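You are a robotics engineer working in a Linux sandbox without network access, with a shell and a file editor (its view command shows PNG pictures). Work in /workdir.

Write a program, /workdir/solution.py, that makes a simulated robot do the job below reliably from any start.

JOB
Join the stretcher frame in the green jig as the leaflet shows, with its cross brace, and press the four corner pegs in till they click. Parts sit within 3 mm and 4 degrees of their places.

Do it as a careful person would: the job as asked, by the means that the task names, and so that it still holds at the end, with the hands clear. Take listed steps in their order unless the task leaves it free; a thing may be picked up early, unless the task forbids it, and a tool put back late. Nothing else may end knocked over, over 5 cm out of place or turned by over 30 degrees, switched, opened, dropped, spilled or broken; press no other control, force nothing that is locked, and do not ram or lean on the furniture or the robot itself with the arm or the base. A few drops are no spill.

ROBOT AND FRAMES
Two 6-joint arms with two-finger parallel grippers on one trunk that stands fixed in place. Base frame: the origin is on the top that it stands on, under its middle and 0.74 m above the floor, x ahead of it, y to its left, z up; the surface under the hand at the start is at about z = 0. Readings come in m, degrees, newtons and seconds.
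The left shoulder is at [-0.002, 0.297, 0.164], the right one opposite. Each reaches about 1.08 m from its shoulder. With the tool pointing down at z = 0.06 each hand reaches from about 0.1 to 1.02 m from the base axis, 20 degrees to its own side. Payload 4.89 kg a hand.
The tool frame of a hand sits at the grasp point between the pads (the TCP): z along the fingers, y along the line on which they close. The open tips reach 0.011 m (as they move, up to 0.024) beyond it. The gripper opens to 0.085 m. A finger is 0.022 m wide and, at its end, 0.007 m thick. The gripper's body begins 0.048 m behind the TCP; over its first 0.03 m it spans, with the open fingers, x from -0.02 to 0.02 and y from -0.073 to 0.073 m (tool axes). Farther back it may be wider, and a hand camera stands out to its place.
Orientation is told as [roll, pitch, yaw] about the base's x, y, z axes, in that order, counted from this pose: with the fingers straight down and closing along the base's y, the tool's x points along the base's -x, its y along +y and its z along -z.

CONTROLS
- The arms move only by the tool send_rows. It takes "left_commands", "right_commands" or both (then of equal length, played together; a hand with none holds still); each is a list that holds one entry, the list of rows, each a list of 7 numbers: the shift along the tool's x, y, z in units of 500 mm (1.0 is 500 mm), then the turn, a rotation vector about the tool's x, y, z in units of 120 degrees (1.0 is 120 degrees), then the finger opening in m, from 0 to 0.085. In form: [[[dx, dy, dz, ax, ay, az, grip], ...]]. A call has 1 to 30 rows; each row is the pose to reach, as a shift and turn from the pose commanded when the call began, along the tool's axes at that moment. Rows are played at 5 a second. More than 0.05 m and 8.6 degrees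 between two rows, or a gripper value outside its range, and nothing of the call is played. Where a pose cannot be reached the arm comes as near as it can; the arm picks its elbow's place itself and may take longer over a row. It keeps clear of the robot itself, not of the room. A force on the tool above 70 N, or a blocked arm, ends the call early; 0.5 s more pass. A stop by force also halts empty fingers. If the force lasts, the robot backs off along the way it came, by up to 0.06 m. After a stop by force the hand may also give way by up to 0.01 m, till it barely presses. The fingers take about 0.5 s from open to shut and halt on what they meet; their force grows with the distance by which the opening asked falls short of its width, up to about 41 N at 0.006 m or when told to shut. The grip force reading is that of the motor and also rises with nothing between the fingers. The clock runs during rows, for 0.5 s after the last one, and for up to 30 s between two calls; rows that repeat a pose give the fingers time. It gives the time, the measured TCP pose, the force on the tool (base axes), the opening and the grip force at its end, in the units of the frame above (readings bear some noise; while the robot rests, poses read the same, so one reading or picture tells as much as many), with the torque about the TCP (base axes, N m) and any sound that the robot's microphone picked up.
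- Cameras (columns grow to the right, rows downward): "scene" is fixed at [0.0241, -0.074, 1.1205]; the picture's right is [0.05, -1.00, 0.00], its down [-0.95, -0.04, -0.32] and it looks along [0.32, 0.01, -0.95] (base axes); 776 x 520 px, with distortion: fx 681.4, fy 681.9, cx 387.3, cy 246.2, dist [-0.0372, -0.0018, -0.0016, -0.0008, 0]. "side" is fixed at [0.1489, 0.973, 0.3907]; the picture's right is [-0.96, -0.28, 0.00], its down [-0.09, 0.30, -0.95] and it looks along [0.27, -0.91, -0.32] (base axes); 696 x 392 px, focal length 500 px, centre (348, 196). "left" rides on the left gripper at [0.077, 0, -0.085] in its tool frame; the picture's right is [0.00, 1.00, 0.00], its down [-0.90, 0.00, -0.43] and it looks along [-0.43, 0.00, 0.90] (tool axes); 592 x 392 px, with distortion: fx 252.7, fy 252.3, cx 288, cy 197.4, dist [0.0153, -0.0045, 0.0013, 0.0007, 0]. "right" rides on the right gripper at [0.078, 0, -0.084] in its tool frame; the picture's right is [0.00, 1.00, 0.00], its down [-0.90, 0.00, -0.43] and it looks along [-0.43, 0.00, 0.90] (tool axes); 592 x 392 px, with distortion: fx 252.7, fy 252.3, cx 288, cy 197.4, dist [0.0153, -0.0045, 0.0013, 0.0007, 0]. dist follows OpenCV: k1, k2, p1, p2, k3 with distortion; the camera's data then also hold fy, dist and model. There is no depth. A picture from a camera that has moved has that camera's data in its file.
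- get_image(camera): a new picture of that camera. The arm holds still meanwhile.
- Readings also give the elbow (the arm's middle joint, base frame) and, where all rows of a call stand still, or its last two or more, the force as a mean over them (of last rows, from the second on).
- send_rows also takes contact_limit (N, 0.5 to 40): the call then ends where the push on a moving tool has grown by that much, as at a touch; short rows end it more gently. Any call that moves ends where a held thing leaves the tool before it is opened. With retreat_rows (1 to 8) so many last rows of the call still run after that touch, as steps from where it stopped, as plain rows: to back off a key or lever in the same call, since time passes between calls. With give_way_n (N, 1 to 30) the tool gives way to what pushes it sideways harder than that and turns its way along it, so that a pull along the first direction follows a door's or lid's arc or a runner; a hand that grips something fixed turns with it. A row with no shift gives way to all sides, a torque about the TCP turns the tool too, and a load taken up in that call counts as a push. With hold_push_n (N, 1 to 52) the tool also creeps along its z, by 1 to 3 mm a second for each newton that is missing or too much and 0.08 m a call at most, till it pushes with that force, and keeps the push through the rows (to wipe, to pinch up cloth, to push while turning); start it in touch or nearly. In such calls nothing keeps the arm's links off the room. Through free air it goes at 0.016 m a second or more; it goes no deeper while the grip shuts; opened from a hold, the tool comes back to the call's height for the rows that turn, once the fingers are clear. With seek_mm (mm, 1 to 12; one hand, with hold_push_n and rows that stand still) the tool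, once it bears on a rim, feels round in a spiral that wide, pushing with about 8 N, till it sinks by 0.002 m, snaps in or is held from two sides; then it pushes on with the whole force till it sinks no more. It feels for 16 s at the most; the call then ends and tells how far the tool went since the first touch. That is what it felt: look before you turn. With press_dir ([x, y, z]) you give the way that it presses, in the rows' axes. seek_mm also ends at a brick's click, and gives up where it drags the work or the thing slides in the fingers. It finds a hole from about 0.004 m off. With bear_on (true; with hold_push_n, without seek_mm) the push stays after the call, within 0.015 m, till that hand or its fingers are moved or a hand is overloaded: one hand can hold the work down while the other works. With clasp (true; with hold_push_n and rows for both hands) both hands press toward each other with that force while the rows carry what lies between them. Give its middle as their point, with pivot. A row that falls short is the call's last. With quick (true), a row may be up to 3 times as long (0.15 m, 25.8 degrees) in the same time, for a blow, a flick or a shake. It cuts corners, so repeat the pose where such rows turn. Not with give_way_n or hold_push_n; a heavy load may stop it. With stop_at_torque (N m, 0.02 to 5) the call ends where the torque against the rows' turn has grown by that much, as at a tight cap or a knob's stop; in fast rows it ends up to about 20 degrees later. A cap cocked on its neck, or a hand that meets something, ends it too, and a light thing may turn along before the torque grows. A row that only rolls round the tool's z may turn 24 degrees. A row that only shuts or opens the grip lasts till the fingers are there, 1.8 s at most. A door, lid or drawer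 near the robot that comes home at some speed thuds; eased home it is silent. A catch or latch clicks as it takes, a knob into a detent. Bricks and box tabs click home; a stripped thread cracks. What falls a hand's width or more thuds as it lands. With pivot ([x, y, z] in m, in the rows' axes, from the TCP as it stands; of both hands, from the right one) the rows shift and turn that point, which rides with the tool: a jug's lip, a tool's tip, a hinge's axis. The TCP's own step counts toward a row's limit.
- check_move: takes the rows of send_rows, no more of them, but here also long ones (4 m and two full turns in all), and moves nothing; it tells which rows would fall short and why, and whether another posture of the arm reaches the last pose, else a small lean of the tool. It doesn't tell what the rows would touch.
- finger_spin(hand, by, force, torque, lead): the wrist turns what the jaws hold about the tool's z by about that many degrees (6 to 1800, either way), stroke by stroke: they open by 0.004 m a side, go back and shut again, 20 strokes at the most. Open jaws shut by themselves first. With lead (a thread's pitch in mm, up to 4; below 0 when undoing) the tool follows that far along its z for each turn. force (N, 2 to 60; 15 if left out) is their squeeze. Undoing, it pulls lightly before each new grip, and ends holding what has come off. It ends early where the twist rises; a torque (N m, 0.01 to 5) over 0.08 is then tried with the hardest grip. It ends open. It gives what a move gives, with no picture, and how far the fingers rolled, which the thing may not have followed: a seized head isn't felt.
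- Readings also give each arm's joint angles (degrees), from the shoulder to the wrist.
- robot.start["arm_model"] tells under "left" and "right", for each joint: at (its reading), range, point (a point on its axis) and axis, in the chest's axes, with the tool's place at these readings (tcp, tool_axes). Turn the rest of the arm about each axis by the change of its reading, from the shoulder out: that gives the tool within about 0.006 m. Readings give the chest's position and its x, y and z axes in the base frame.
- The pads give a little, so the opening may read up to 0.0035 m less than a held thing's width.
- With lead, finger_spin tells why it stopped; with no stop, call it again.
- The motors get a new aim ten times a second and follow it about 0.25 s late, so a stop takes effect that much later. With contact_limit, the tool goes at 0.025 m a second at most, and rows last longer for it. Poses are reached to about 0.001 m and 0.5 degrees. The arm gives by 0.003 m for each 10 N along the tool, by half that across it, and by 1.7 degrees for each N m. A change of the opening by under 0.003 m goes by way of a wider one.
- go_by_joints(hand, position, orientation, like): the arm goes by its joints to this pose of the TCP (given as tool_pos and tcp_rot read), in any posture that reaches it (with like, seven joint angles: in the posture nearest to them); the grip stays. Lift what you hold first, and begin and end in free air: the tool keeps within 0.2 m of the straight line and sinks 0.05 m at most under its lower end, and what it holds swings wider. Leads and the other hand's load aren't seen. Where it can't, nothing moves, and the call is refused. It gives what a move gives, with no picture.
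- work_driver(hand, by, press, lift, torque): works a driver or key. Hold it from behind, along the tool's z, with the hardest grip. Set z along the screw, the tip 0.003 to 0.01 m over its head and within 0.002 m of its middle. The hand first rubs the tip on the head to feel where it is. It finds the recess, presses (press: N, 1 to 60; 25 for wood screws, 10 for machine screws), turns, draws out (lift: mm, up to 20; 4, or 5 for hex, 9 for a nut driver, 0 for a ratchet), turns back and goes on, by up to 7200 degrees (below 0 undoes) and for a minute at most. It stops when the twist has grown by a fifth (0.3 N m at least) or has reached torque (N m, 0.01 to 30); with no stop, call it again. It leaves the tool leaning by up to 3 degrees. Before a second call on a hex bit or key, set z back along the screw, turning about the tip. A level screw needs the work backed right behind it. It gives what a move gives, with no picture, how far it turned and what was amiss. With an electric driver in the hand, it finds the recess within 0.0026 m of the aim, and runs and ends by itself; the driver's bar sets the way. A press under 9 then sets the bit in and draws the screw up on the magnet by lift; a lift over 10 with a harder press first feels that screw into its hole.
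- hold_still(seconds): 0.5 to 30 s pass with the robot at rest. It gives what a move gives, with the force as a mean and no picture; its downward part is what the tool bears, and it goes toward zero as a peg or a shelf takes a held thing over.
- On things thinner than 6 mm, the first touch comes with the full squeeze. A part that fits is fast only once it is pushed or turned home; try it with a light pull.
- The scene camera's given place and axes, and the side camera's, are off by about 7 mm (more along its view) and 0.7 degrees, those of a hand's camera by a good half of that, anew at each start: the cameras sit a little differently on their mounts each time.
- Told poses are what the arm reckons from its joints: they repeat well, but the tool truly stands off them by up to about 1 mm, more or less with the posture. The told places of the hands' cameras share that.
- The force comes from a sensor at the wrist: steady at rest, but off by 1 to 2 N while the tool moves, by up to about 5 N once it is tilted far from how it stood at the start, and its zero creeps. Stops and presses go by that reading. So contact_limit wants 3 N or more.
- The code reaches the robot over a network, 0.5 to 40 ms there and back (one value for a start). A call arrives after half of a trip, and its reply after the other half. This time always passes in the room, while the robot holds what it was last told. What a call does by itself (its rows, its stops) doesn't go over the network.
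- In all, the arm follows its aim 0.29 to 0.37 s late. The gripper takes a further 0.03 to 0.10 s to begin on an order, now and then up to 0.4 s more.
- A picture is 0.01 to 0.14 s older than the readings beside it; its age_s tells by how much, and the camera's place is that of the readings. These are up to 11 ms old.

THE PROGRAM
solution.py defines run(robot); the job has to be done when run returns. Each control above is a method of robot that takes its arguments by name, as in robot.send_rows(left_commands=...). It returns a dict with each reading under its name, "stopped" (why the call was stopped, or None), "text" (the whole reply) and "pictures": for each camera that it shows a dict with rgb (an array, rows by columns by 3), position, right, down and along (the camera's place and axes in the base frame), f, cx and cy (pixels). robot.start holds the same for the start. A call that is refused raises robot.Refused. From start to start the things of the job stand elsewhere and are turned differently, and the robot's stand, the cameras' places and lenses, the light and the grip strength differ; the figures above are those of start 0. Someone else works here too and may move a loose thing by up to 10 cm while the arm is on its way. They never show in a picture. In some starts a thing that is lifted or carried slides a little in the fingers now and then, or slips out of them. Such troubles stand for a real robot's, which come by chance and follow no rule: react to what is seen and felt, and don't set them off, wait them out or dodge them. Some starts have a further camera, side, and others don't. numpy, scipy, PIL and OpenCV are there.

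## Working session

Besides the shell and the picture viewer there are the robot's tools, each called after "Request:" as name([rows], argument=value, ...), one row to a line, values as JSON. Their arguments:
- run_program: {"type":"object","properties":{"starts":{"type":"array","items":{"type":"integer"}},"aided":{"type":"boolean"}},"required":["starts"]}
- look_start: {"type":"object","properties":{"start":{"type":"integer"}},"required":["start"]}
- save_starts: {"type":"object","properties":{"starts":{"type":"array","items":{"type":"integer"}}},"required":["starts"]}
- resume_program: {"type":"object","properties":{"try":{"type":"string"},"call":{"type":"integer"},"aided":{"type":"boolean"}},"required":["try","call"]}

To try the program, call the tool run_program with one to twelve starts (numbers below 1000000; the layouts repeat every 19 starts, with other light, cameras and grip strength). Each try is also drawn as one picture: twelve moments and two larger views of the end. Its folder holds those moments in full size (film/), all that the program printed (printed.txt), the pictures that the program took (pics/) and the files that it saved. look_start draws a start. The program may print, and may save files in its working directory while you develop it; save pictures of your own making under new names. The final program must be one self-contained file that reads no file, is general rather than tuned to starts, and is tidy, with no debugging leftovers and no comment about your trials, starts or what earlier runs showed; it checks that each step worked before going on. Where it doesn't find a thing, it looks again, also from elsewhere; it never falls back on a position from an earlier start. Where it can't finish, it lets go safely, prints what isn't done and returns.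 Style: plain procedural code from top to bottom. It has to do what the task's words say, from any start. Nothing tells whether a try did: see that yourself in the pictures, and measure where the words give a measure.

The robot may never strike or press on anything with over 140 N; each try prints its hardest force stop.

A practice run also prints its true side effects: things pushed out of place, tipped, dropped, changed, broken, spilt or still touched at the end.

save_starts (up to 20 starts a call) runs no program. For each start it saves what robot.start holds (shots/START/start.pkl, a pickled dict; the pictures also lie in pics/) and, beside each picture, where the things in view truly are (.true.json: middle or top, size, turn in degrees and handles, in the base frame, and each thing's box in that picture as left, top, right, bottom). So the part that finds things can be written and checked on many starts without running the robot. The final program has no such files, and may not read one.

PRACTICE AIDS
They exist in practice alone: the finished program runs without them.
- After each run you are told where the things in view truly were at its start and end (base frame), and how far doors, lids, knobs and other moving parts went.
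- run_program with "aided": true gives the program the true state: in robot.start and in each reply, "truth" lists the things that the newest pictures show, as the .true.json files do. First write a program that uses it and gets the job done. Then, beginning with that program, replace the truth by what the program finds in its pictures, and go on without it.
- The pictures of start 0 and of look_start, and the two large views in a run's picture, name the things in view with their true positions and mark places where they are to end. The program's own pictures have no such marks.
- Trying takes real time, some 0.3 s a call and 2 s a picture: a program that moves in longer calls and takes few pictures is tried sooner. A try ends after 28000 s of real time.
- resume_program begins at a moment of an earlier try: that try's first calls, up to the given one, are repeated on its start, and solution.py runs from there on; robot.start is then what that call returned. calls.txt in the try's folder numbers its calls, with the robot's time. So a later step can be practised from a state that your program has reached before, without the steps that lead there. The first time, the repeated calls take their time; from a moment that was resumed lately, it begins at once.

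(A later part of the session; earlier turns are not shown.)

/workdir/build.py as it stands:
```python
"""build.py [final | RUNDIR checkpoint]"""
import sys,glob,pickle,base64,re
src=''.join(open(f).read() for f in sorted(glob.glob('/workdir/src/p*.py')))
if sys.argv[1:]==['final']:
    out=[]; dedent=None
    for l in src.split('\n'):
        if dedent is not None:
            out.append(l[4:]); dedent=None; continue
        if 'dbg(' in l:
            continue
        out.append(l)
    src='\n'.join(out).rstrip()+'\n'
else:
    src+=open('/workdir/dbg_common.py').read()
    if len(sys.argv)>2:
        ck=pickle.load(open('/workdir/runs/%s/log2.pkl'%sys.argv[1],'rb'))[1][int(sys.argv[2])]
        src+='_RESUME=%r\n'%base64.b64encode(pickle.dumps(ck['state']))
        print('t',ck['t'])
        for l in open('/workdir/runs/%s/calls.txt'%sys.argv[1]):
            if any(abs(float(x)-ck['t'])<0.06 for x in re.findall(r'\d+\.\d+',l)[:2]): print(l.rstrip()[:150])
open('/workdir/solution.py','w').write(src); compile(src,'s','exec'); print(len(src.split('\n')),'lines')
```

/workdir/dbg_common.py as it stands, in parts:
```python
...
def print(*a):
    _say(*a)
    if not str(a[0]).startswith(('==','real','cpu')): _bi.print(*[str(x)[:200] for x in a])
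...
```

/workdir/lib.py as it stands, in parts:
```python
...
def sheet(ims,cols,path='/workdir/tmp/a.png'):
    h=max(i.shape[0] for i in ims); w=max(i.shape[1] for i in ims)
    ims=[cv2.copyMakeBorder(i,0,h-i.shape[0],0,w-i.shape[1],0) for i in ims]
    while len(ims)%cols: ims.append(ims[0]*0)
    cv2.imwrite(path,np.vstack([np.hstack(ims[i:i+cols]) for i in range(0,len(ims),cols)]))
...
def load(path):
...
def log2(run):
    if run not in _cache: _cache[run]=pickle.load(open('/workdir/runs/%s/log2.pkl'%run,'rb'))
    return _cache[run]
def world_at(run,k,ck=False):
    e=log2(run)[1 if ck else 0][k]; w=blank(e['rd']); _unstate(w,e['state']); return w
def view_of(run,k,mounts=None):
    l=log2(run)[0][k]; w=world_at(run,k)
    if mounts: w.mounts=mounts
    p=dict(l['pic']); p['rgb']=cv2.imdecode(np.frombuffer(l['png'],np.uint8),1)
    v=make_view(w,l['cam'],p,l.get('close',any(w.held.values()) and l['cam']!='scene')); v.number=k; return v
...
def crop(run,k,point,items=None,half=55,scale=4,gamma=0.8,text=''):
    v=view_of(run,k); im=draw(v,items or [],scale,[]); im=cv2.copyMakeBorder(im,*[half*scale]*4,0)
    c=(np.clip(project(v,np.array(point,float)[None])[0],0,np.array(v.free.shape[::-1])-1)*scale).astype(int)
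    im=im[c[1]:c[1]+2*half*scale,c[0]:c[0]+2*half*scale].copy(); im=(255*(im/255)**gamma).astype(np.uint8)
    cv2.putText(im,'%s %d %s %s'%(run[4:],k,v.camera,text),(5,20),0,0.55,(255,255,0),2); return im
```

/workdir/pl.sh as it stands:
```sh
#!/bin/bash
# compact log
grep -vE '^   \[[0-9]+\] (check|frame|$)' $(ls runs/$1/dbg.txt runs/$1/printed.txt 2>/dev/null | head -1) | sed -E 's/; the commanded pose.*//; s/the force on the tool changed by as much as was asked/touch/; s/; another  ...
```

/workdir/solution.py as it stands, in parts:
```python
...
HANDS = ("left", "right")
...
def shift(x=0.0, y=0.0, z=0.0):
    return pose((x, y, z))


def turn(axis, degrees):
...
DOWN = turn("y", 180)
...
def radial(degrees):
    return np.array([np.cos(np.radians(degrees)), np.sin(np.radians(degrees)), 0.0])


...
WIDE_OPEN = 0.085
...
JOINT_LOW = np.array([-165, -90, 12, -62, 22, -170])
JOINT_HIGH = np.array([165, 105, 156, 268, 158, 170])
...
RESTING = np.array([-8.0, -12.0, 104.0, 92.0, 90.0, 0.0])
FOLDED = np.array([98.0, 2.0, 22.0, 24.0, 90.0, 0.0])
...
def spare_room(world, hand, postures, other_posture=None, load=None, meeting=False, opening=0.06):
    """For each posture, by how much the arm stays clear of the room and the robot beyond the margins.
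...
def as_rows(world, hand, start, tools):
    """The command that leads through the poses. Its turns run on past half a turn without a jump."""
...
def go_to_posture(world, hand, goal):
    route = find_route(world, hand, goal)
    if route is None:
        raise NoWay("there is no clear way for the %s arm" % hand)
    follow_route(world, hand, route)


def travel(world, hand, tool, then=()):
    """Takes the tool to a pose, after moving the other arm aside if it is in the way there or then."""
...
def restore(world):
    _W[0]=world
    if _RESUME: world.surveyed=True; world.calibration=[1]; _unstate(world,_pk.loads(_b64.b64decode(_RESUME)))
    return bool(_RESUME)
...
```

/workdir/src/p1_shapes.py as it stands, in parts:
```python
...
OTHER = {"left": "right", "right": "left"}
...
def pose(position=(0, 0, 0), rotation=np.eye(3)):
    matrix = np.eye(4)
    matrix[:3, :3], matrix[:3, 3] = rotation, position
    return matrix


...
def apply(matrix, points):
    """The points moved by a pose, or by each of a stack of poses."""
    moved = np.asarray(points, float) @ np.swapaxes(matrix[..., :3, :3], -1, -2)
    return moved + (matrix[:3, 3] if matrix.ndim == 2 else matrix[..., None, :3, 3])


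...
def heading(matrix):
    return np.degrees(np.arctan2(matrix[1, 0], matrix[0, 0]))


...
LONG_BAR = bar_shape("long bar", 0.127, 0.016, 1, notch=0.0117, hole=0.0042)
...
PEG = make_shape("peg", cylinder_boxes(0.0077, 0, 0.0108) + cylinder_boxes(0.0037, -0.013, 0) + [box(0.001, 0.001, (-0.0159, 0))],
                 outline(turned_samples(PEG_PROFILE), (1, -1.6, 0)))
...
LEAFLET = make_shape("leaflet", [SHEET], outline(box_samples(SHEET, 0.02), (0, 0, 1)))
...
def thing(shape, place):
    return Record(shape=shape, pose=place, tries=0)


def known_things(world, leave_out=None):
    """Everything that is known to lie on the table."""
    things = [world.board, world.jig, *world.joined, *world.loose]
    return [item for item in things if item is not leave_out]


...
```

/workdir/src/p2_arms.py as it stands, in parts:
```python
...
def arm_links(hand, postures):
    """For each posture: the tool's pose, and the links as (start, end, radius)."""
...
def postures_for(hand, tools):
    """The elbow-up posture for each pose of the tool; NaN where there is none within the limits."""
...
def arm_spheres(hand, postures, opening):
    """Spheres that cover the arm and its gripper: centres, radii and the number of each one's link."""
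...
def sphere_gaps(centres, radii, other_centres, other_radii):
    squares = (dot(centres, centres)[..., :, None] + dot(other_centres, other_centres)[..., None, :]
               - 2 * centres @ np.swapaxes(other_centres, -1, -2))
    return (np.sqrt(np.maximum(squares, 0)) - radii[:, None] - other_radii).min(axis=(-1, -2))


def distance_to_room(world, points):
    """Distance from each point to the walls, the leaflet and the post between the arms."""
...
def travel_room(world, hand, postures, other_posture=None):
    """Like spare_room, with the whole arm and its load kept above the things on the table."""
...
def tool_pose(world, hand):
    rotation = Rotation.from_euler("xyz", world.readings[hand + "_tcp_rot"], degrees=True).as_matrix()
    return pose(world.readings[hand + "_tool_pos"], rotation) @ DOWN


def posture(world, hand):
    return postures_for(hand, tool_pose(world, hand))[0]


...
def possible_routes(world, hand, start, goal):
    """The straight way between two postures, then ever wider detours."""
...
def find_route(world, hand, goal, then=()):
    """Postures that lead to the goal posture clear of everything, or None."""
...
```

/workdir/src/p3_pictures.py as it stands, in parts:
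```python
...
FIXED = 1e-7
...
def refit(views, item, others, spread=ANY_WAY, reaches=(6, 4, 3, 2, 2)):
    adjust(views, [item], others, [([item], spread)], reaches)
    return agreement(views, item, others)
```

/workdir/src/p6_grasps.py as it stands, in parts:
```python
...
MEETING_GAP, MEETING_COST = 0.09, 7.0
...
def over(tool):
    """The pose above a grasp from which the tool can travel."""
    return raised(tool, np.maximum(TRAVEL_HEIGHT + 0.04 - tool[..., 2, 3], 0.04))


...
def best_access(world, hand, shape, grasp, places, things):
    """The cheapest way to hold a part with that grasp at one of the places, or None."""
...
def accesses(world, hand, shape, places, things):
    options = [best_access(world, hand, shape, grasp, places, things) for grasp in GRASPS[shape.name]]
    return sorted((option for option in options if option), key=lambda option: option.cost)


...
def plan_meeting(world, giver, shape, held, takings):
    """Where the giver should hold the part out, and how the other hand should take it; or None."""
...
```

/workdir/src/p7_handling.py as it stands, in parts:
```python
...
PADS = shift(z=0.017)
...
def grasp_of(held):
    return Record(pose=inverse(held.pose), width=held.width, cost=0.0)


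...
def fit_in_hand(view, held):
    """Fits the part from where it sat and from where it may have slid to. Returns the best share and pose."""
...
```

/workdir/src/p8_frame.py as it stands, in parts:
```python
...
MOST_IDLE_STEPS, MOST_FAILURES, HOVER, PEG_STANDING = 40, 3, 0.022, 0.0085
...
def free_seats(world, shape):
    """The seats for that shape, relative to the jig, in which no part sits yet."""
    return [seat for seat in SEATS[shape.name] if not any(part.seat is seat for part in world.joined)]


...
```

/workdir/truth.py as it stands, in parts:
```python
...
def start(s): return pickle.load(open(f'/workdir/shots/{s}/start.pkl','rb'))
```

```bash
cd /workdir; cat > tmp/v8.py <<'E'
from lib import *
run='022_start25'
L=log2(run)[0]
w=world_at(run,len(L)-1); print(w.leaflet.pose[:3,3],heading(w.leaflet.pose),w.far_wall,w.right_wall)
for k in range(len(L)):
    if L[k]['close'] or k<2: continue
    v=view_of(run,k,w.mounts); it=thing(LEAFLET,w.leaflet.pose)
    s,c=refit([v],it,[w.board,w.jig],np.array([0.01,FIXED,FIXED,FIXED,FIXED,FIXED])); 
    if c>8: print(k,'t%.0f'%L[k]['rd']['t'],v.camera,'%.2f'%s,c,((it.pose-w.leaflet.pose)[0,3]*1000).round(1),end=' | ')
E
python tmp/v8.py; ./pl.sh 022_start25 200 | grep -E "pick|place|meet|PLAY|HEARD|Setback|drag|put down"
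```

```text
[0.4797 0.098  0.0041] 0.019574433454371088 0.6900000000000007 -0.5379999999999997
3 t18 left 0.68 36 2.8 | 4 t26 left 0.97 27 0.7 | 5 t34 right 0.92 41 2.2 | 6 t41 right 0.91 15 0.7 | 7 t53 right 0.91 34 1.8 | 8 t58 right 0.86 21 -0.7 | 9 t58 scene 1.00 102 0.4 | 10 t62 left 0.99 9 3.3 | 11 t71 left 0.62 101 -2.4 | 12 t75 right 0.78 41 0.5 | 13 t84 right 0.82 30 -0.7 | 14 t91 right 0.89 14 -3.5 | 15 t94 right 1.00 14 2.2 | 16 t94 scene 1.00 80 0.5 | 17 t107 right 0.74 9 4.8 | 18 t115 left 0.83 29 3.3 | 23 t176 right 0.89 28 1.2 | 24 t179 left 0.77 40 1.1 | 25 t184 left 1.00 12 3.0 | 26 t191 left 0.74 24 2.1 | 32 t269 left 0.60 42 6.3 | 35 t287 left 0.50 25 1.1 | 40 t340 left 0.73 40 5.3 | 48 t418 left 0.80 41 5.8 | 56 t502 left 0.74 40 4.7 | 59 t521 left 1.00 11 -2.7 | 65 t593 left 0.70 41 5.5 | 74 t678 left 0.80 41 6.4 | 83 t757 left 0.84 29 6.2 | 106 t979 right 0.74 40 6.0 |  [115] pick long bar [0.3092 0.3004 0.023 ] [0. 0. 1.] fit 0.89 right cost 2.9 0.038
 [138] place right [0. 0.0856 0.009 ] cost 0.3 0.046 [[ 54. 17. 117. 133. 90. -39.]]
 [191] pick long bar [0.3089 0.3679 0.023 ] [0. 0. 1.] fit 0.95 left cost 1.0 0.046
 [212] place left [ 0. -0.0856 0.009 ] cost 0.1 0.046 [[ 18. 6. 130. 136. 90. -68.]]
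 [287] pick cross brace [0.3319 0.5084 0.0211] [-0.17 -0.1 0.98] fit 0.92 left cost 0.4 0.036
 [306] place left [0. 0. 0.009] cost 0.1 0.036 [[ 31. 2. 135. 136. 90. 34.]]
 [357] pick short bar [ 0.2188 -0.1159 0.023 ] [-0. -0. 1.] fit 0.94 left cost 0.6 0.046
 [383] place left [0.111 0. 0.009] cost 0.0 0.046 [[ 14. -11. 146. 134. 90. 17.]]
 [437] pick short bar [ 0.4756 -0.3178 0.009 ] [-0. 0. 1.] fit 0.87 right cost 1.1 0.046
 [456] place right [-0.111 0. 0.009] cost 0.1 0.046 [[ 43. 12. 123. 135. 90. 40.]]
 [521] pick peg [ 0.136 -0.0119 0.0159] [ 0. -0. 1.] fit 0.92 right cost 0.7 0.03
 [552] place right [-0.111 0.0855 0.018 ] cost 0.0 0.03 [[ 48. 6. 126. 133. 90. -0.]]
 [614] pick peg [ 0.1404 -0.0669 0.0159] [-0. -0. 1.] fit 0.95 left cost 0.4 0.03
 [635] place left [ 0.111 -0.0855 0.018 ] cost 0.0 0.03 [[ 9. -1. 135. 134. 90. -2.]]
 [696] pick peg [ 0.3183 -0.2081 0.0299] [-0. -0. 1.] fit 0.86 right cost 0.1 0.03
 [720] place right [-0.111 -0.0855 0.018 ] cost 0.0 0.03 [[ 36. 19. 110. 129. 90. 2.]]
 [779] pick peg [ 0.1838 -0.2622 0.0299] [ 0. -0. 1.] fit 0.87 left cost 2.4 0.03
 [806] place left [0.111 0.0855 0.018 ] cost 0.0 0.03 [[ 19. -26. 151. 125. 90. -7.]]
Setback: the peg has slid in the fingers.
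 [824] put down at [0.3091 0.2975 0.0299] [0. 0. 1.]
 [872] pick peg [0.3152 0.2968 0.0217] [-1. -0. -0.] fit 0.96 left cost 1.2 0.022
 [901] meet [ 0.2348 -0.0308 0.2044] [[ 37. -17. 140. 149. 62. 7.]] [[ 18. 7. 112. 63. 47. 55.]]
 [935] place right [0.111 0.0855 0.018 ] cost 0.6 0.03 [[ 63. 30. 92. 123. 90. -1.]]
```

```bash
cd /workdir; awk '{print}' runs/022_start25/calls.txt | sed -n '118,168p' | cut -c1-170; ./pl.sh 022_start25 200 | sed -n '/ck 5 /,/ck 8 /p'
```

```text
118 208.1 s send_rows
119 209.6 s send_rows
120 211.8 s send_rows
121 211.8 s get_image
122 212.1 s check_move
123 216.4 s send_rows
124 219.6 s send_rows
125 219.8 s check_move
126 224.3 s send_rows
127 228.7 s send_rows
128 231.0 s send_rows
129 231.0 s get_image
130 233.8 s send_rows
131 233.9 s get_image
132 236.7 s send_rows
133 238.8 s send_rows
134 238.9 s get_image
135 240.5 s send_rows
136 241.8 s send_rows
137 243.1 s send_rows
138 244.5 s send_rows
139 245.8 s send_rows
140 247.1 s send_rows
141 249.5 s send_rows
142 251.0 s send_rows
143 252.9 s send_rows
144 253.3 s check_move
145 255.0 s send_rows
146 256.3 s send_rows
147 257.7 s send_rows
148 259.0 s send_rows
149 261.5 s send_rows
150 263.2 s send_rows
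151 263.5 s check_move
152 267.2 s send_rows
153 269.0 s send_rows
154 269.0 s get_image
155 269.3 s check_move
156 273.6 s send_rows
157 276.2 s send_rows
158 276.2 s get_image
159 276.6 s check_move
160 280.9 s send_rows
161 282.8 s send_rows
162 282.9 s get_image
163 283.2 s check_move
164 287.1 s send_rows
165 287.1 s get_image
166 289.6 s check_move
167 294.2 s send_rows
168 294.2 s get_image
== ck 5 t 179.3 cpu 19 pics 25 joined 1 loose 8 {}
 [191] pick long bar [0.3089 0.3679 0.023 ] [0. 0. 1.] fit 0.95 left cost 1.0 0.046
 [200] hover 0.93 94 mm [-0.1 -0. 0. ] deg [ 0. -0. 0.]
== ck 6 t 211.8 cpu 23 pics 28 joined 1 loose 7 {'left': 'long bar'}
 [212] held 28 [0.94 0.89 0.8 0.8 0.78] 74 mm [ 0.1 -0.1 0. ] deg [ 0.1 -0.2 0.5]
 [212] place left [ 0. -0.0856 0.009 ] cost 0.1 0.046 [[ 18. 6. 130. 136. 90. -68.]]
 [231] held 29 [0.78 0.85 0.86 0.82 0.85] 61 mm [0.4 0.1 0.3] deg [ 0. 4. -0.]
 [234] held 30 [0.76 0.83 0.86 0.83 0.83] 74 mm [0.4 0.1 0.3] deg [ 0. 4. -0.]
 [239] held 31 [0.98 0.93 0.86 0.77 0.85] 61 mm [ 0. -0. -0.1] deg [-0. 0. 0.]
 [239] correction mm [ 1.3 0.7 -0.1] deg [ 0.2 -0. -0.3]
 [250] lowered [-0.2 0.5 0.1] [0.1, 0.0, 0.2] [0.07, -0.01, 0.0] stopped in row 9 ( None
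 [262] lowered [ 1.2 -0.3 7.9] [0.2, 0.2, 0.9] [-0.02, 0.0, 0.01] stopped in row 10 None
== ck 7 t 263.2 cpu 24 pics 32 joined 2 loose 7 {}
 [276] jig 32 [0.3301 0.11 0.034 ] 93.4 [ 0.87 319. ]
== ck 8 t 276.2 cpu 25 pics 34 joined 2 loose 7 {}
```

```bash
cd /workdir; cat > tmp/v9.py <<'E'
from lib import *
import lib
run='022_start25'
w=world_at(run,6,True); hand='left'; held=w.held[hand]
lib.robot_agrees=lambda *a:True
held.pose=world_at(run,29).held[hand].pose
seats=free_seats(w,LONG_BAR); places=[w.jig.pose@s for s in seats]
a=best_access(w,hand,LONG_BAR,grasp_of(held),places,known_things(w)); tool=a.pose@a.grasp.pose
print(posture(w,'right').round(), posture(w,'left').round())
w.readings=dict(w.readings); w.readings.update({k:v for k,v in world_at(run,29).readings.items() if k.startswith('right')})
route=find_route(w,hand,postures_for(hand,over(tool))[0])
T=arm_links(hand,route)[0]
for p,t in list(zip(route,T))[::4]:
    pts=apply(t@held.pose,LONG_BAR.surface); c,r,n=arm_spheres(hand,p,0.032)
    print(p.round(),t[:3,3].round(3),'load %.0f'%(distance_to_room(w,pts).min()*1000),'arm %.0f'%((distance_to_room(w,c[0,n>=2])-r[n>=2]).min()*1000))
E
python tmp/v9.py
```

```text
[  59.    2.  102.  116.  100. -137.] [-16. -22. 144. 122.  90. 163.]
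[-16. -22. 144. 122.  90. 163.] [0.359 0.368 0.108] load 88 arm 115
[-14. -22. 144. 122.  90. 153.] [0.357 0.355 0.109] load 84 arm 117
[-11. -22. 143. 121.  91. 144.] [0.354 0.343 0.109] load 82 arm 120
[ -8. -21. 143. 121.  91. 134.] [0.352 0.331 0.11 ] load 88 arm 130
[ -6. -21. 143. 121.  91. 124.] [0.348 0.319 0.11 ] load 99 arm 136
[ -3. -20. 142. 120.  91. 114.] [0.344 0.307 0.11 ] load 113 arm 136
[ -1. -20. 142. 120.  92. 104.] [0.34  0.296 0.111] load 129 arm 138
[  2. -20. 142. 120.  92.  94.] [0.335 0.284 0.111] load 148 arm 142
[  5. -19. 141. 119.  92.  85.] [0.33  0.272 0.112] load 150 arm 147
[  7. -19. 141. 119.  92.  75.] [0.325 0.261 0.112] load 137 arm 153
[ 10. -18. 140. 119.  93.  65.] [0.318 0.25  0.113] load 112 arm 160
[ 13. -18. 140. 118.  93.  55.] [0.312 0.239 0.113] load 77 arm 168
[ 15. -18. 140. 118.  93.  45.] [0.305 0.229 0.113] load 54 arm 178
[ 15. -16. 139. 119.  93.  35.] [0.314 0.224 0.114] load 36 arm 173
[ 16. -15. 137. 120.  93.  25.] [0.324 0.219 0.115] load 23 arm 168
[ 16. -13. 136. 120.  92.  16.] [0.333 0.213 0.116] load 15 arm 163
[ 16. -11. 135. 121.  92.   6.] [0.342 0.208 0.116] load 7 arm 153
[ 17. -10. 134. 122.  92.  -4.] [0.352 0.202 0.116] load 4 arm 142
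[ 17.  -8. 133. 123.  92. -14.] [0.361 0.197 0.115] load 5 arm 130
[ 17.  -7. 132. 124.  91. -24.] [0.371 0.191 0.115] load 10 arm 119
[ 17.  -5. 131. 124.  91. -34.] [0.38  0.185 0.114] load 20 arm 109
[ 18.  -3. 130. 125.  91. -44.] [0.389 0.179 0.112] load 33 arm 98
[ 18.  -2. 129. 126.  91. -54.] [0.399 0.173 0.111] load 48 arm 88
[ 18.  -0. 127. 127.  90. -63.] [0.408 0.167 0.109] load 65 arm 78
```

```bash
cd /workdir; ./pl.sh 022_start54 200 | sed -n '/joined 3/,/ck 18/p' | tail -22; cat > tmp/v10.py <<'E'
from lib import *
run='022_start54'
C=log2(run)[1]
for k in range(12,19):
    w=world_at(run,k,True)
    for h,x in w.held.items():
        if x:
            t=tool_pose(w,h); pts=apply(t@x.pose,x.shape.surface); print(k,h,x.shape.name,t[:3,3],'load-room %.0f'%(distance_to_room(w,pts).min()*1000),posture(w,h).round(),w.leaflet.pose[:3,3],heading(w.leaflet.pose))
E
python tmp/v10.py
```

```text
 [413] held 48 [0.98 0.93 0.92 0.83 0.92] 47 mm [-0.1 0.3 0.4] deg [ 0.1 -0.4 -0. ]
 [413] place right [0.111 0. 0.009] cost 0.4 0.046 [[ 45. 25. 104. 128. 90. -52.]]
PLAY right 16 short by [ 0.0321 14.8037] joints [42.7, 18.0, 0.0, 105.2, 123.0, 90.0, -39.7] other [ -8. -12. 104. 92. 90. -0.] 
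 stopped in row 16 (right hand): the held thing left the tool
Setback: the right arm was stopped: stopped in row 16 (right hand): the held thing left the tool
== ck 14 t 420.7 cpu 38 pics 49 joined 3 loose 5 {'right': 'short bar'}
The short bar has left the fingers.
 [439] jig 49 [0.2649 0.0869 0.034 ] 7.1 [ 0.83 329. ]
== ck 15 t 439.1 cpu 39 pics 51 joined 3 loose 5 {}
 [461] searched for short bar [0.3808 0.0679 0.0924] still missing
== ck 16 t 460.9 cpu 44 pics 55 joined 3 loose 5 {}
 [477] pick short bar [ 0.3066 -0.3452 0.009 ] [ 0. -0. 1.] fit 0.89 left cost 1.3 0.046
 [493] hover 0.94 62 mm [ 0.8 0.6 -0. ] deg [-0. -0. -0.1]
== ck 17 t 505.2 cpu 51 pics 58 joined 3 loose 4 {'left': 'short bar'}
 [505] held 58 [0.9 0.85 0.78 0.83 0.75] 45 mm [0.6 0. 0.5] deg [ 0.4 -0.8 -0. ]
 [505] place left [-0.111 0. 0.009] cost 0.1 0.046 [[ 52. -6. 142. 135. 90. -31.]]
 [509] held 59 [0.88 0.83 0.82 0.71 0.67] 45 mm [-0.3 -0.2 -0.2] deg [-0. 0.7 -0.1]
 [512] held 60 [0.95 0.9 0.88 0.74 0.9 ] 48 mm [0. 0. 0.] deg [-0. -0.3 -0.1]
 [512] correction mm [ 0.4 -0.2 -0.6] deg [0.3 0.1 0.2]
 [522] lowered [ 0.1 -0.5 -0.5] [-0.7, 0.6, 2.9] [-0.26, -0.05, 0.02] None None
 [534] lowered [ 0.3 -0.1 8.1] [0.2, -0.3, 1.2] [0.02, -0.01, 0.04] stopped in row 10 None
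== ck 18 t 535.1 cpu 52 pics 61 joined 4 loose 4 {}
13 right short bar [ 0.3485 -0.1027  0.1078] load-room 68 [ 30.  -0. 128. 128.  90.  27.] [0.4892 0.1165 0.006 ] 1.0024827058397294
14 right short bar [0.3796 0.0574 0.1113] load-room 110 [ 43.  18. 105. 123.  90. -40.] [0.4892 0.1165 0.006 ] 1.0024827058397294
17 left short bar [ 0.2954 -0.3449  0.1072] load-room 171 [ 63.  47.  59. 106.  90.  67.] [0.4892 0.1165 0.006 ] 1.0024827058397294
```

```bash
cd /workdir; for s in 6 25; do ./pl.sh 022_start$s 200 | grep -B8 -A7 "has slid"; done; ./pl.sh 022_start47 200 | grep -B8 -A12 "does not see"
```

```text
== ck 26 t 743.7 cpu 58 pics 82 joined 8 loose 1 {}
 [765] pick peg [ 0.1834 -0.2624 0.0299] [-0. -0. 1.] fit 0.80 left cost 2.4 0.03
 [782] hover 0.90 38 mm [-0.1 0.5 -0. ] deg [-0. -0. -0.]
== ck 27 t 792.2 cpu 61 pics 86 joined 8 loose 0 {'left': 'peg'}
 [792] held 86 [0.7 0.6 0.54 0.58 0.5 ] 33 mm [-0.2 -0.5 0. ] deg [ 0.3 0. -0.3]
 [792] place left [0.111 0.0855 0.018 ] cost 0.0 0.03 [[ 19. -26. 151. 125. 90. -7.]]
 [797] held 87 [0.68 0.79 0.55 0.58 0.56] 31 mm [ 9.5 -0.3 -9.1] deg [ 0.1 -29.7 0. ]
 [800] held 88 [0.72 0.75 0.49 0.31 0.49] 22 mm [ 9.5 -0.2 -9.1] deg [ 0.1 -29.7 0. ]
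Setback: the peg has slid in the fingers.
== ck 28 t 802.2 cpu 61 pics 89 joined 8 loose 0 {'left': 'peg'}
 [804] held 89 [0.95 0.69 0.83 0.63 0.61] 15 mm [ 0.2 -0.1 -0.1] deg [-0. 0.3 -0. ]
 [804] put down at [0.3091 0.2972 0.0299] [0. 0. 1.]
== ck 29 t 813.5 cpu 62 pics 90 joined 8 loose 1 {}
 [821] not confirmed peg [0.3096 0.2971 0.0397] None 90
 [821] found peg [0.3358 0.296 0.0248] [-0. 0. -1.] 0.92
== ck 30 t 820.6 cpu 63 pics 92 joined 8 loose 1 {}
 [779] pick peg [ 0.1838 -0.2622 0.0299] [ 0. -0. 1.] fit 0.87 left cost 2.4 0.03
 [796] hover 0.86 38 mm [-0.4 0. -0. ] deg [-0. -0. 0.]
== ck 27 t 806.5 cpu 62 pics 88 joined 8 loose 0 {'left': 'peg'}
 [806] held 88 [0.93 0.73 0.66 0.81 0.57] 29 mm [-0.1 0.2 0.1] deg [-0.5 -0.1 -0. ]
 [806] place left [0.111 0.0855 0.018 ] cost 0.0 0.03 [[ 19. -26. 151. 125. 90. -7.]]
 [813] held 89 [0.93 0.74 0.76 0.8 0.46] 14 mm [-0.2 0.5 0.1] deg [-0.1 -0.1 0. ]
 [815] held 90 [0.54 0.75 0.5 0.56 0.46] 30 mm [ 9.7 -0.2 -9.2] deg [ 0. -29.8 0. ]
 [818] held 91 [0.63 0.73 0.46 0.48 0.48] 28 mm [ 9.8 -0.1 -9.2] deg [ 0. -29.8 0. ]
Setback: the peg has slid in the fingers.
== ck 28 t 820.3 cpu 62 pics 92 joined 8 loose 0 {'left': 'peg'}
 [824] held 92 [0.87 0.75 0.54 0.68 0.52] 17 mm [-0. -0.2 -0.3] deg [ 0. 0.3 -0. ]
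 [824] put down at [0.3091 0.2975 0.0299] [0. 0. 1.]
== ck 29 t 834.0 cpu 64 pics 93 joined 8 loose 1 {}
 [843] not confirmed peg [0.3093 0.2974 0.0393] None 93
 [843] found peg [0.3153 0.2967 0.0217] [ 1. 0. -0.] 0.92
== ck 30 t 843.4 cpu 64 pics 95 joined 8 loose 1 {}
== ck 23 t 682.0 cpu 56 pics 75 joined 6 loose 3 {}
 [703] pick peg [ 0.2912 -0.3362 0.0108] [-0. 0. -1.] fit 0.96 left cost 1.0 0.022
 [723] hover 0.97 35 mm [-0.3 0.3 -0. ] deg [ 0. -0. 0.]
== ck 24 t 734.0 cpu 61 pics 78 joined 6 loose 2 {'left': 'peg'}
 [734] held 78 [0.62 0.5 0.49 0.37 0.55] 13 mm [-0.2 0.1 -0.1] deg [-0.1 0.1 0.2]
 [734] meet [0.3124 0.279 0.2068] [[-37. 16. 124. 42. 61. -13.]] [[ 56. 39. 114. 236. 81. -100.]]
 [759] held 79 [0.91 0.79 0.54 0.79 0.5 ] 11 mm [-0. 0.1 -0. ] deg [-0. 0. -0.]
 [759] taker sees 0.34 26 mm [ 0.2 -0.3 -0.3] deg [ 0.3 -0.3 0. ]
Setback: the other hand does not see the peg.
== ck 25 t 764.2 cpu 63 pics 81 joined 6 loose 2 {'left': 'peg'}
 [766] held 81 [0.91 0.81 0.54 0.25 0.32] 7 mm [-0. -0. -0.] deg [0. 0. 0.]
 [766] meet [0.3124 0.279 0.2068] [[-37. 16. 124. 42. 61. -13.]] [[ 56. 39. 114. 236. 81. -100.]]
 [776] held 82 [0.9 0.27 0.27 0.51 0.49] 13 mm [ 0. -0. -0.] deg [ 0. 0.1 -0. ]
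 [776] taker sees 0.64 26 mm [-0.9 -0.4 -0. ] deg [0. 0.1 0. ]
 [779] taker sees 0.60 26 mm [ 0.9 -0.2 -0.3] deg [ 0.2 0.8 -0. ]
 [783] forces [-1.1, 0.2, 1.1] [-1.7, 0.2, 0.4]
== ck 26 t 795.8 cpu 66 pics 85 joined 6 loose 2 {'right': 'peg'}
 [796] held 85 [0.93 0.81 0.7 0.81 0.75] 24 mm [-0.1 -0.3 0.1] deg [0.1 0. 0. ]
 [796] place right [-0.111 0.0855 0.018 ] cost 0.0 0.03 [[ 45. 7. 126. 133. 90. 0.]]
 [803] held 86 [0.9 0.77 0.68 0.78 0.66] 26 mm [-0.2 0.1 0.2] deg [-0. -0.1 0. ]
 [805] held 87 [0.75 0.45 0.51 0.51 0.43] 25 mm [-0.3 -0.1 0.2] deg [ 0. -0.4 0. ]
```

```bash
cd /workdir; cat > tmp/v11.py <<'E'
from lib import *
ims=[]
for run,ks in (('022_start6',(86,87,88,89)),('022_start25',(89,90,91,92))):
    for k in ks:
        w=world_at(run,k); v=view_of(run,k); h=w.held['left']; s,p=fit_in_hand(v,h)
        pt=apply(v.pose@PADS,(0,0,0))
        a=crop(run,k,pt,[thing(PEG,v.pose@p)],half=45,scale=5); ims.append(a)
sheet(ims,4)
E
python tmp/v11.py
```

```text
    held 86 [0.7  0.6  0.54 0.58 0.5 ] 33 mm [-0.2 -0.5  0. ] deg [ 0.3  0.  -0.3]
    held 87 [0.68 0.79 0.55 0.58 0.56] 31 mm [ 9.5 -0.3 -9.1] deg [  0.1 -29.7   0. ]
    held 88 [0.72 0.75 0.49 0.31 0.49] 22 mm [ 9.5 -0.2 -9.1] deg [  0.1 -29.7   0. ]
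    held 89 [0.95 0.69 0.83 0.63 0.61] 15 mm [ 0.2 -0.1 -0.1] deg [-0.   0.3 -0. ]
    held 89 [0.93 0.74 0.76 0.8  0.46] 14 mm [-0.2  0.5  0.1] deg [-0.1 -0.1  0. ]
    held 90 [0.54 0.75 0.5  0.56 0.46] 30 mm [ 9.7 -0.2 -9.2] deg [  0.  -29.8   0. ]
    held 91 [0.63 0.73 0.46 0.48 0.48] 28 mm [ 9.8 -0.1 -9.2] deg [  0.  -29.8   0. ]
    held 92 [0.87 0.75 0.54 0.68 0.52] 17 mm [-0.  -0.2 -0.3] deg [ 0.   0.3 -0. ]
```

View /workdir/tmp/a.png

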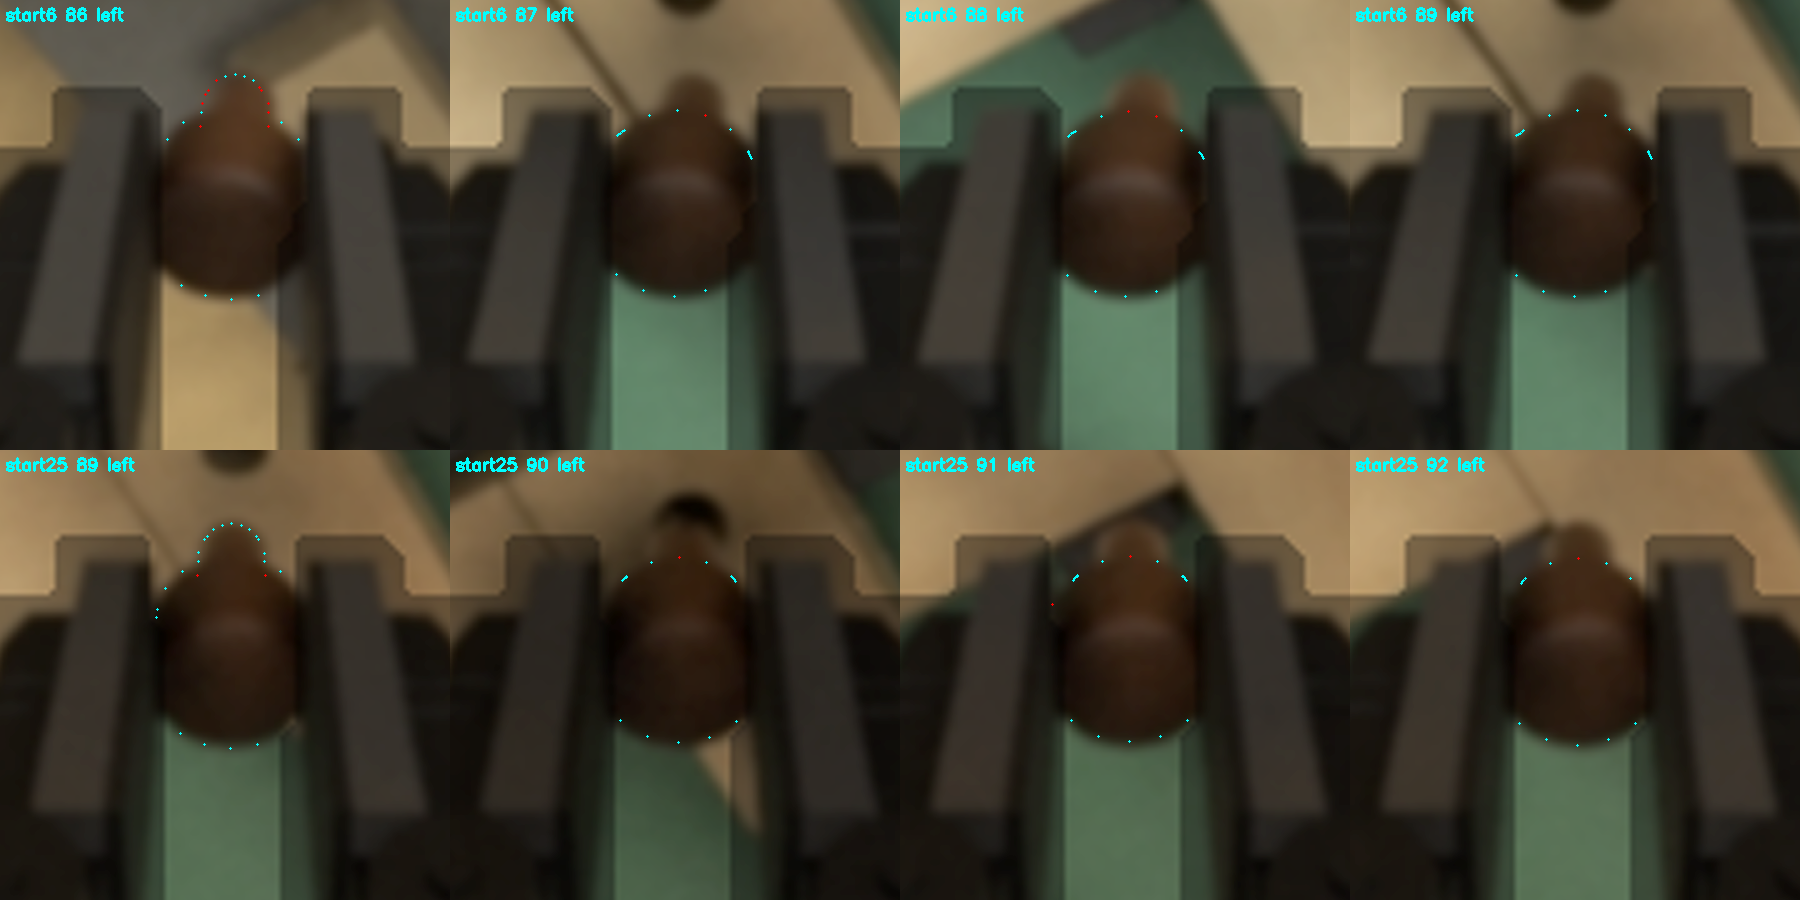

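```bash
cd /workdir; grep -n "849.2\|868.1" runs/022_start43/calls.txt | tail -3; python build.py 022_start43 29; cat >> solution.py <<'E'

def run(robot):
    world = Record(robot=robot, readings=robot.start, opening=dict.fromkeys(HANDS, WIDE_OPEN),
                   held=dict.fromkeys(HANDS), heard="", joined=[], loose=[], lost=[], room_margin=0.035,
                   refused={hand: [] for hand in HANDS}, calibration=[], surveyed=False, frame_in_doubt=False)
    restore(world)
    rng=np.random.default_rng(0); out=[]
    world.opening['left']=0.022
    travel(world,'left',shift(0.28,-0.2,0.15)@DOWN)
    for aside in (FOLDED,RESTING):
        if aside is RESTING:
            travel(world,'left',shift(0.28,0.05,0.15)@DOWN); go_to_posture(world,'right',RESTING)
        n=0
        while n<(150 if aside is FOLDED else 70):
            R=turn('z',rng.uniform(0,360))@turn('y',rng.choice([0,0,-15,15,-30,30,45,-45]))@DOWN
            c=np.array([0.06,-0.42,0]) if aside is FOLDED and rng.random()<0.75 else np.array([0.0,0,0]); d=radial(rng.uniform(-10,90) if c[1] else rng.uniform(-60,60))
            z=rng.choice([0.025,0.025,0.1])
            T=np.array([shift(*(c+d*r+(0,0,z)))@R for r in np.arange(0.28,0.05,-0.004)])
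            P=postures_for('left',T); room=spare_room(world,'left',P,opening=0.022)
            if room[0]<0.02 or room.min()>-0.02 or np.isnan(P).any() or ((P<JOINT_LOW)|(P>JOINT_HIGH)).any(): continue
            k=np.argmax(room<0.035) if room[0]>0.035 else 0
            T=T[max(k-1,0):][:20]; 
            lead=arm_links('left',np.linspace(posture(world,'left'),postures_for('left',T[0])[0],10)[1:-1])[0]
            try: text=robot.check_move(**as_rows(world,'left',tool_pose(world,'left'),[*lead,*T]))['text']
            except robot.Refused: continue
            out.append((posture(world,'right'),T,text)); n+=1
    _pk.dump(out,open('probe.pkl','wb')); print(out[0][2])
E
```

```text
557:557 868.1 s check_move
558:558 868.1 s check_move
559:559 868.1 s check_move
t 849.2
529 849.2 s send_rows
2033 lines
```

```bash
cd /workdir; sed -n '526,535p' runs/022_start43/calls.txt
```

```text
526 841.5 s check_move
527 845.8 s send_rows
528 848.0 s send_rows
529 849.2 s send_rows
530 849.3 s check_move
531 849.3 s check_move
532 849.3 s check_move
533 849.3 s check_move
534 849.3 s check_move
535 849.3 s check_move
```

Request:
resume_program(try="022_start43", call=529)

```text
start 43: the program ran to its end; ended at 869 s after 228 calls; force stops 0; side effects: none; picture: runs/023_start43/film.png
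truly, at the start (base frame, m): stretcher jig middle [0.293, 0.002, 0.028], turned 179.0 degrees; long stretcher bar middle [0.359, 0.25, 0.023], turned 0.0 degrees; short stretcher bar middle [0.359, -0.154, 0.023], turned 0.0 degrees; long stretcher bar middle [0.256, 0.322, 0.023], turned -176.0 degrees; short stretcher bar middle [0.491, -0.382, 0.009], turned -176.0 degrees; cross brace middle [0.401, 0.457, 0.021], turned -52.0 degrees; corner peg middle [0.229, -0.403, 0.014], turned 83.0 degrees; corner peg middle [0.198, -0.148, 0.014], turned 76.0 degrees; corner peg middle [0.139, -0.309, 0.008], turned 27.0 degrees; corner peg middle [0.512, -0.31, 0.028], turned -42.0 degrees
truly, at the end (base frame, m): stretcher jig middle [0.293, 0.002, 0.028], turned 179.0 degrees; long stretcher bar middle [0.295, 0.087, 0.043], turned -1.0 degrees; short stretcher bar middle [0.405, -0.001, 0.043], turned 89.0 degrees; long stretcher bar middle [0.292, -0.084, 0.043], turned -1.0 degrees; short stretcher bar middle [0.181, 0.004, 0.043], turned 89.0 degrees; cross brace middle [0.293, 0.002, 0.043], turned 89.0 degrees; corner peg middle [0.406, 0.085, 0.049], turned -172.0 degrees; corner peg middle [0.184, 0.09, 0.05], turned 105.0 degrees; corner peg middle [0.139, -0.309, 0.008], turned 27.0 degrees; corner peg middle [0.403, -0.086, 0.05], turned -8.0 degrees; stretcher work board middle [0.359, 0.048, 0.016], turned -90.0 degrees; stretcher leaflet middle [0.631, 0.029, 0.133], turned -90.0 degrees
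every row is in reach
```

```bash
cd /workdir; cat > tmp/v12.py <<'E'
from lib import *
import re
D=pickle.load(open('runs/023_start43/probe.pkl','rb')); w=world_at('022_start43',29,True)
def gaps(world,hand,postures,aside,opening):
    other=OTHER[hand]
    centres, radii, numbers = arm_spheres(hand, postures, opening)
    others, other_radii, other_numbers = arm_spheres(other, aside, 0.06)
    def links(a,b):
        c=(numbers>=a)&(numbers<=b); return centres[:,c],radii[c]
    base=other_numbers==0
    return np.array([(distance_to_room(world, links(2, 7)[0]) - links(2, 7)[1]).min(axis=1) - world.room_margin,
    (distance_to_room(world, links(8, 8)[0]) - links(8, 8)[1]).min(axis=1) - world.room_margin,
            sphere_gaps(*links(0, 7), others[:,base], other_radii[base]) - 0.035,
            sphere_gaps(*links(8, 8), others[:,base], other_radii[base]) - 0.02,
            sphere_gaps(*links(0, 7), others[:,~base], other_radii[~base]) - 0.035,
            sphere_gaps(*links(8, 8), others[:,~base], other_radii[~base]) - 0.02])
names='armroom griproom armbase gripbase armother gripother'.split()
rows=[]
for aside,T,text in D:
    m=re.search(r'row (\d+): ([^;]*);',text); P=postures_for('left',T); G=gaps(w,'left',P,aside,0.022)
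    k=int(m.group(1))-9 if m else None
    if k is not None and k<0: rows.append(('lead',m.group(2)[-12:],'',0)); continue
    g=G[:,k if m else -1]; rows.append((m.group(2)[-12:] if m else 'ok',names[g.argmin()],T[k if m else -1][:3,3].round(2),g.min()*1000,T[0][:3,2].round(1),T[0][:3,0].round(1),(g*1000).round()))
import collections
by=collections.defaultdict(list)
for r in rows: by[r[:2]].append(r[3])
for k,v in sorted(by.items()): print(k,len(v),np.percentile(v,[0,25,50,75,90,100]).round())
for r in sorted([r for r in rows if r[0] not in('ok','lead')],key=lambda r:-r[3])[:16]: print(*r)
E
python tmp/v12.py
```

```text
('he other arm', 'armbase') 13 [-27. -23. -15. -11.  -7.  -7.]
('he other arm', 'armother') 1 [-23. -23. -23. -23. -23. -23.]
('he other arm', 'gripbase') 11 [-29. -25. -23. -11. -11.  -6.]
('ok', 'armbase') 8 [-23. -13.  -7.  -2.   2.   5.]
('ok', 'armother') 5 [-15.  24.  30.  40.  65.  81.]
('ok', 'armroom') 63 [-39.  -3.   9.  40.  55.  71.]
('ok', 'gripbase') 9 [-31. -18. -11.  -0.   8.   8.]
('ok', 'gripother') 1 [34. 34. 34. 34. 34. 34.]
('ok', 'griproom') 84 [-41. -35. -25.  32.  76.  91.]
("robot's body", 'armbase') 9 [-15. -12.  -9.  -3.  -1.   5.]
("robot's body", 'armroom') 1 [4. 4. 4. 4. 4. 4.]
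("robot's body", 'gripbase') 15 [-29. -17. -10.   5.   9.  10.]
robot's body gripbase [ 0.12 -0.29  0.02] 9.697571801525878 [-0.3 -0.  -1. ] [-1.  -0.1  0.3] [ 21. 181.  10.  10.  25.  23.]
robot's body gripbase [ 0.16 -0.3   0.02] 8.74508641815987 [ 0. -0. -1.] [-0.7  0.7 -0. ] [  9. 172.   9.   9.  17.  45.]
robot's body gripbase [ 0.15 -0.29  0.02] 8.470068386403868 [ 0. -0. -1.] [-0.8  0.6 -0. ] [ 10. 170.   9.   8.  17.  45.]
robot's body armbase [ 0.17 -0.31  0.02] 5.221023515150414 [ 0. -0. -1.] [-0.2  1.  -0. ] [  6. 176.   5.  10.  13.  47.]
robot's body gripbase [ 0.08 -0.28  0.02] 4.942932384827198 [-0.2 -0.1 -1. ] [ 0.9  0.3 -0.3] [ 20. 160.   5.   5.  20.  43.]
robot's body gripbase [ 0.16 -0.31  0.02] 4.715485657568703 [ 0. -0. -1.] [-0.6  0.8 -0. ] [  7. 178.   5.   5.  13.  42.]
robot's body armroom [ 0.18 -0.33  0.02] 4.1437723959414745 [ 0. -0. -1.] [-0.4  0.9 -0. ] [  4. 197.   5.   6.  13.  43.]
robot's body armbase [ 0.16 -0.31  0.02] -2.76671673985926 [-0.  0. -1.] [ 1.  -0.1 -0. ] [  3. 199.  -3.   3.   5.  41.]
robot's body armbase [ 0.12 -0.29  0.02] -2.766716739859454 [-0. -0. -1.] [ 0.9  0.3 -0. ] [  7. 176.  -3.   6.   5.  43.]
he other arm gripbase [ 0.13 -0.29  0.1 ] -6.422097155655792 [-0.4  0.3 -0.9] [-0.7  0.6  0.5] [  6. 207.  -5.  -6.   4.   3.]
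robot's body gripbase [ 0.09 -0.32  0.1 ] -6.447903553874725 [-0.2 -0.7 -0.7] [ 0.2  0.7 -0.7] [ 33. 133.  23.  -6.  30.  25.]
robot's body armbase [ 0.1  -0.29  0.02] -6.760062749586321 [-0. -0. -1.] [ 0.9  0.5 -0. ] [  5. 172.  -7.   4.   1.  42.]
he other arm armbase [ 0.1  -0.29  0.1 ] -6.760062749586515 [-0.  0. -1.] [ 0.8 -0.6 -0. ] [ 28. 199.  -7.  -6.   4.   3.]
he other arm armbase [ 0.08 -0.27  0.1 ] -6.865152389101958 [-0.2  0.1 -1. ] [ 0.8 -0.5 -0.3] [ 21. 186.  -7.  -2.   3.   7.]
robot's body gripbase [ 0.19 -0.4   0.02] -8.918098084909186 [-0.1 -0.3 -1. ] [-0.2 -0.9  0.3] [ 4. 90. -8. -9.  6. 14.]
robot's body armbase [ 0.15 -0.35  0.02] -9.188182198078875 [-0.1 -0.2 -1. ] [ 0.4  0.9 -0.3] [ 12. 188.  -9.   3.   7.  41.]
```

```bash
cd /workdir; cat > tmp/v13.py <<'E'
from lib import *
import lib
lib.robot_agrees=lambda *a:True
w=world_at('022_start56',31,True); held=w.held['left']
places=[w.jig.pose@s@shift(z=PEG_STANDING) for s in free_seats(w,PEG)]
m=plan_meeting(w,'left',PEG,grasp_of(held),accesses(w,'right',PEG,places,known_things(w)))
goal=postures_for('right',m.pose@m.taken@shift(z=-MEETING_GAP))[0]; start=posture(w,'right')
print(start.round(),goal.round(),posture(w,'left').round())
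P=np.linspace(start,goal,16); print((travel_room(w,'right',P)*1000).round()); print((spare_room(w,'right',P)*1000).round()); print(arm_links('right',P)[0][:,:3,3].round(2)[::3])
print(find_route(w,'right',goal) is None, sum(1 for _ in possible_routes(w,'right',start,goal)))
E
python tmp/v13.py
```

```text
[98.  2. 22. 24. 90. -0.] [ 28.  34. 130. 253.  32. 139.] [-59. -11. 133.  40.  57.  10.]
[  27.  -45.  -49.  -22.   38.  -48. -103. -110.  -71.  -51.   -4.   13.   19.   44.   39.    8.]
[  27.  -45.  -49.  -22.   38.  -48. -103. -110.  -71.  -51.   -4.   13.   19.   60.   57.   42.]
[[-0.11 -0.17  0.7 ]
 [-0.07  0.14  0.63]
 [ 0.09  0.32  0.52]
 [ 0.25  0.35  0.39]
 [ 0.34  0.25  0.29]
 [ 0.32  0.1   0.23]]
True 71
```

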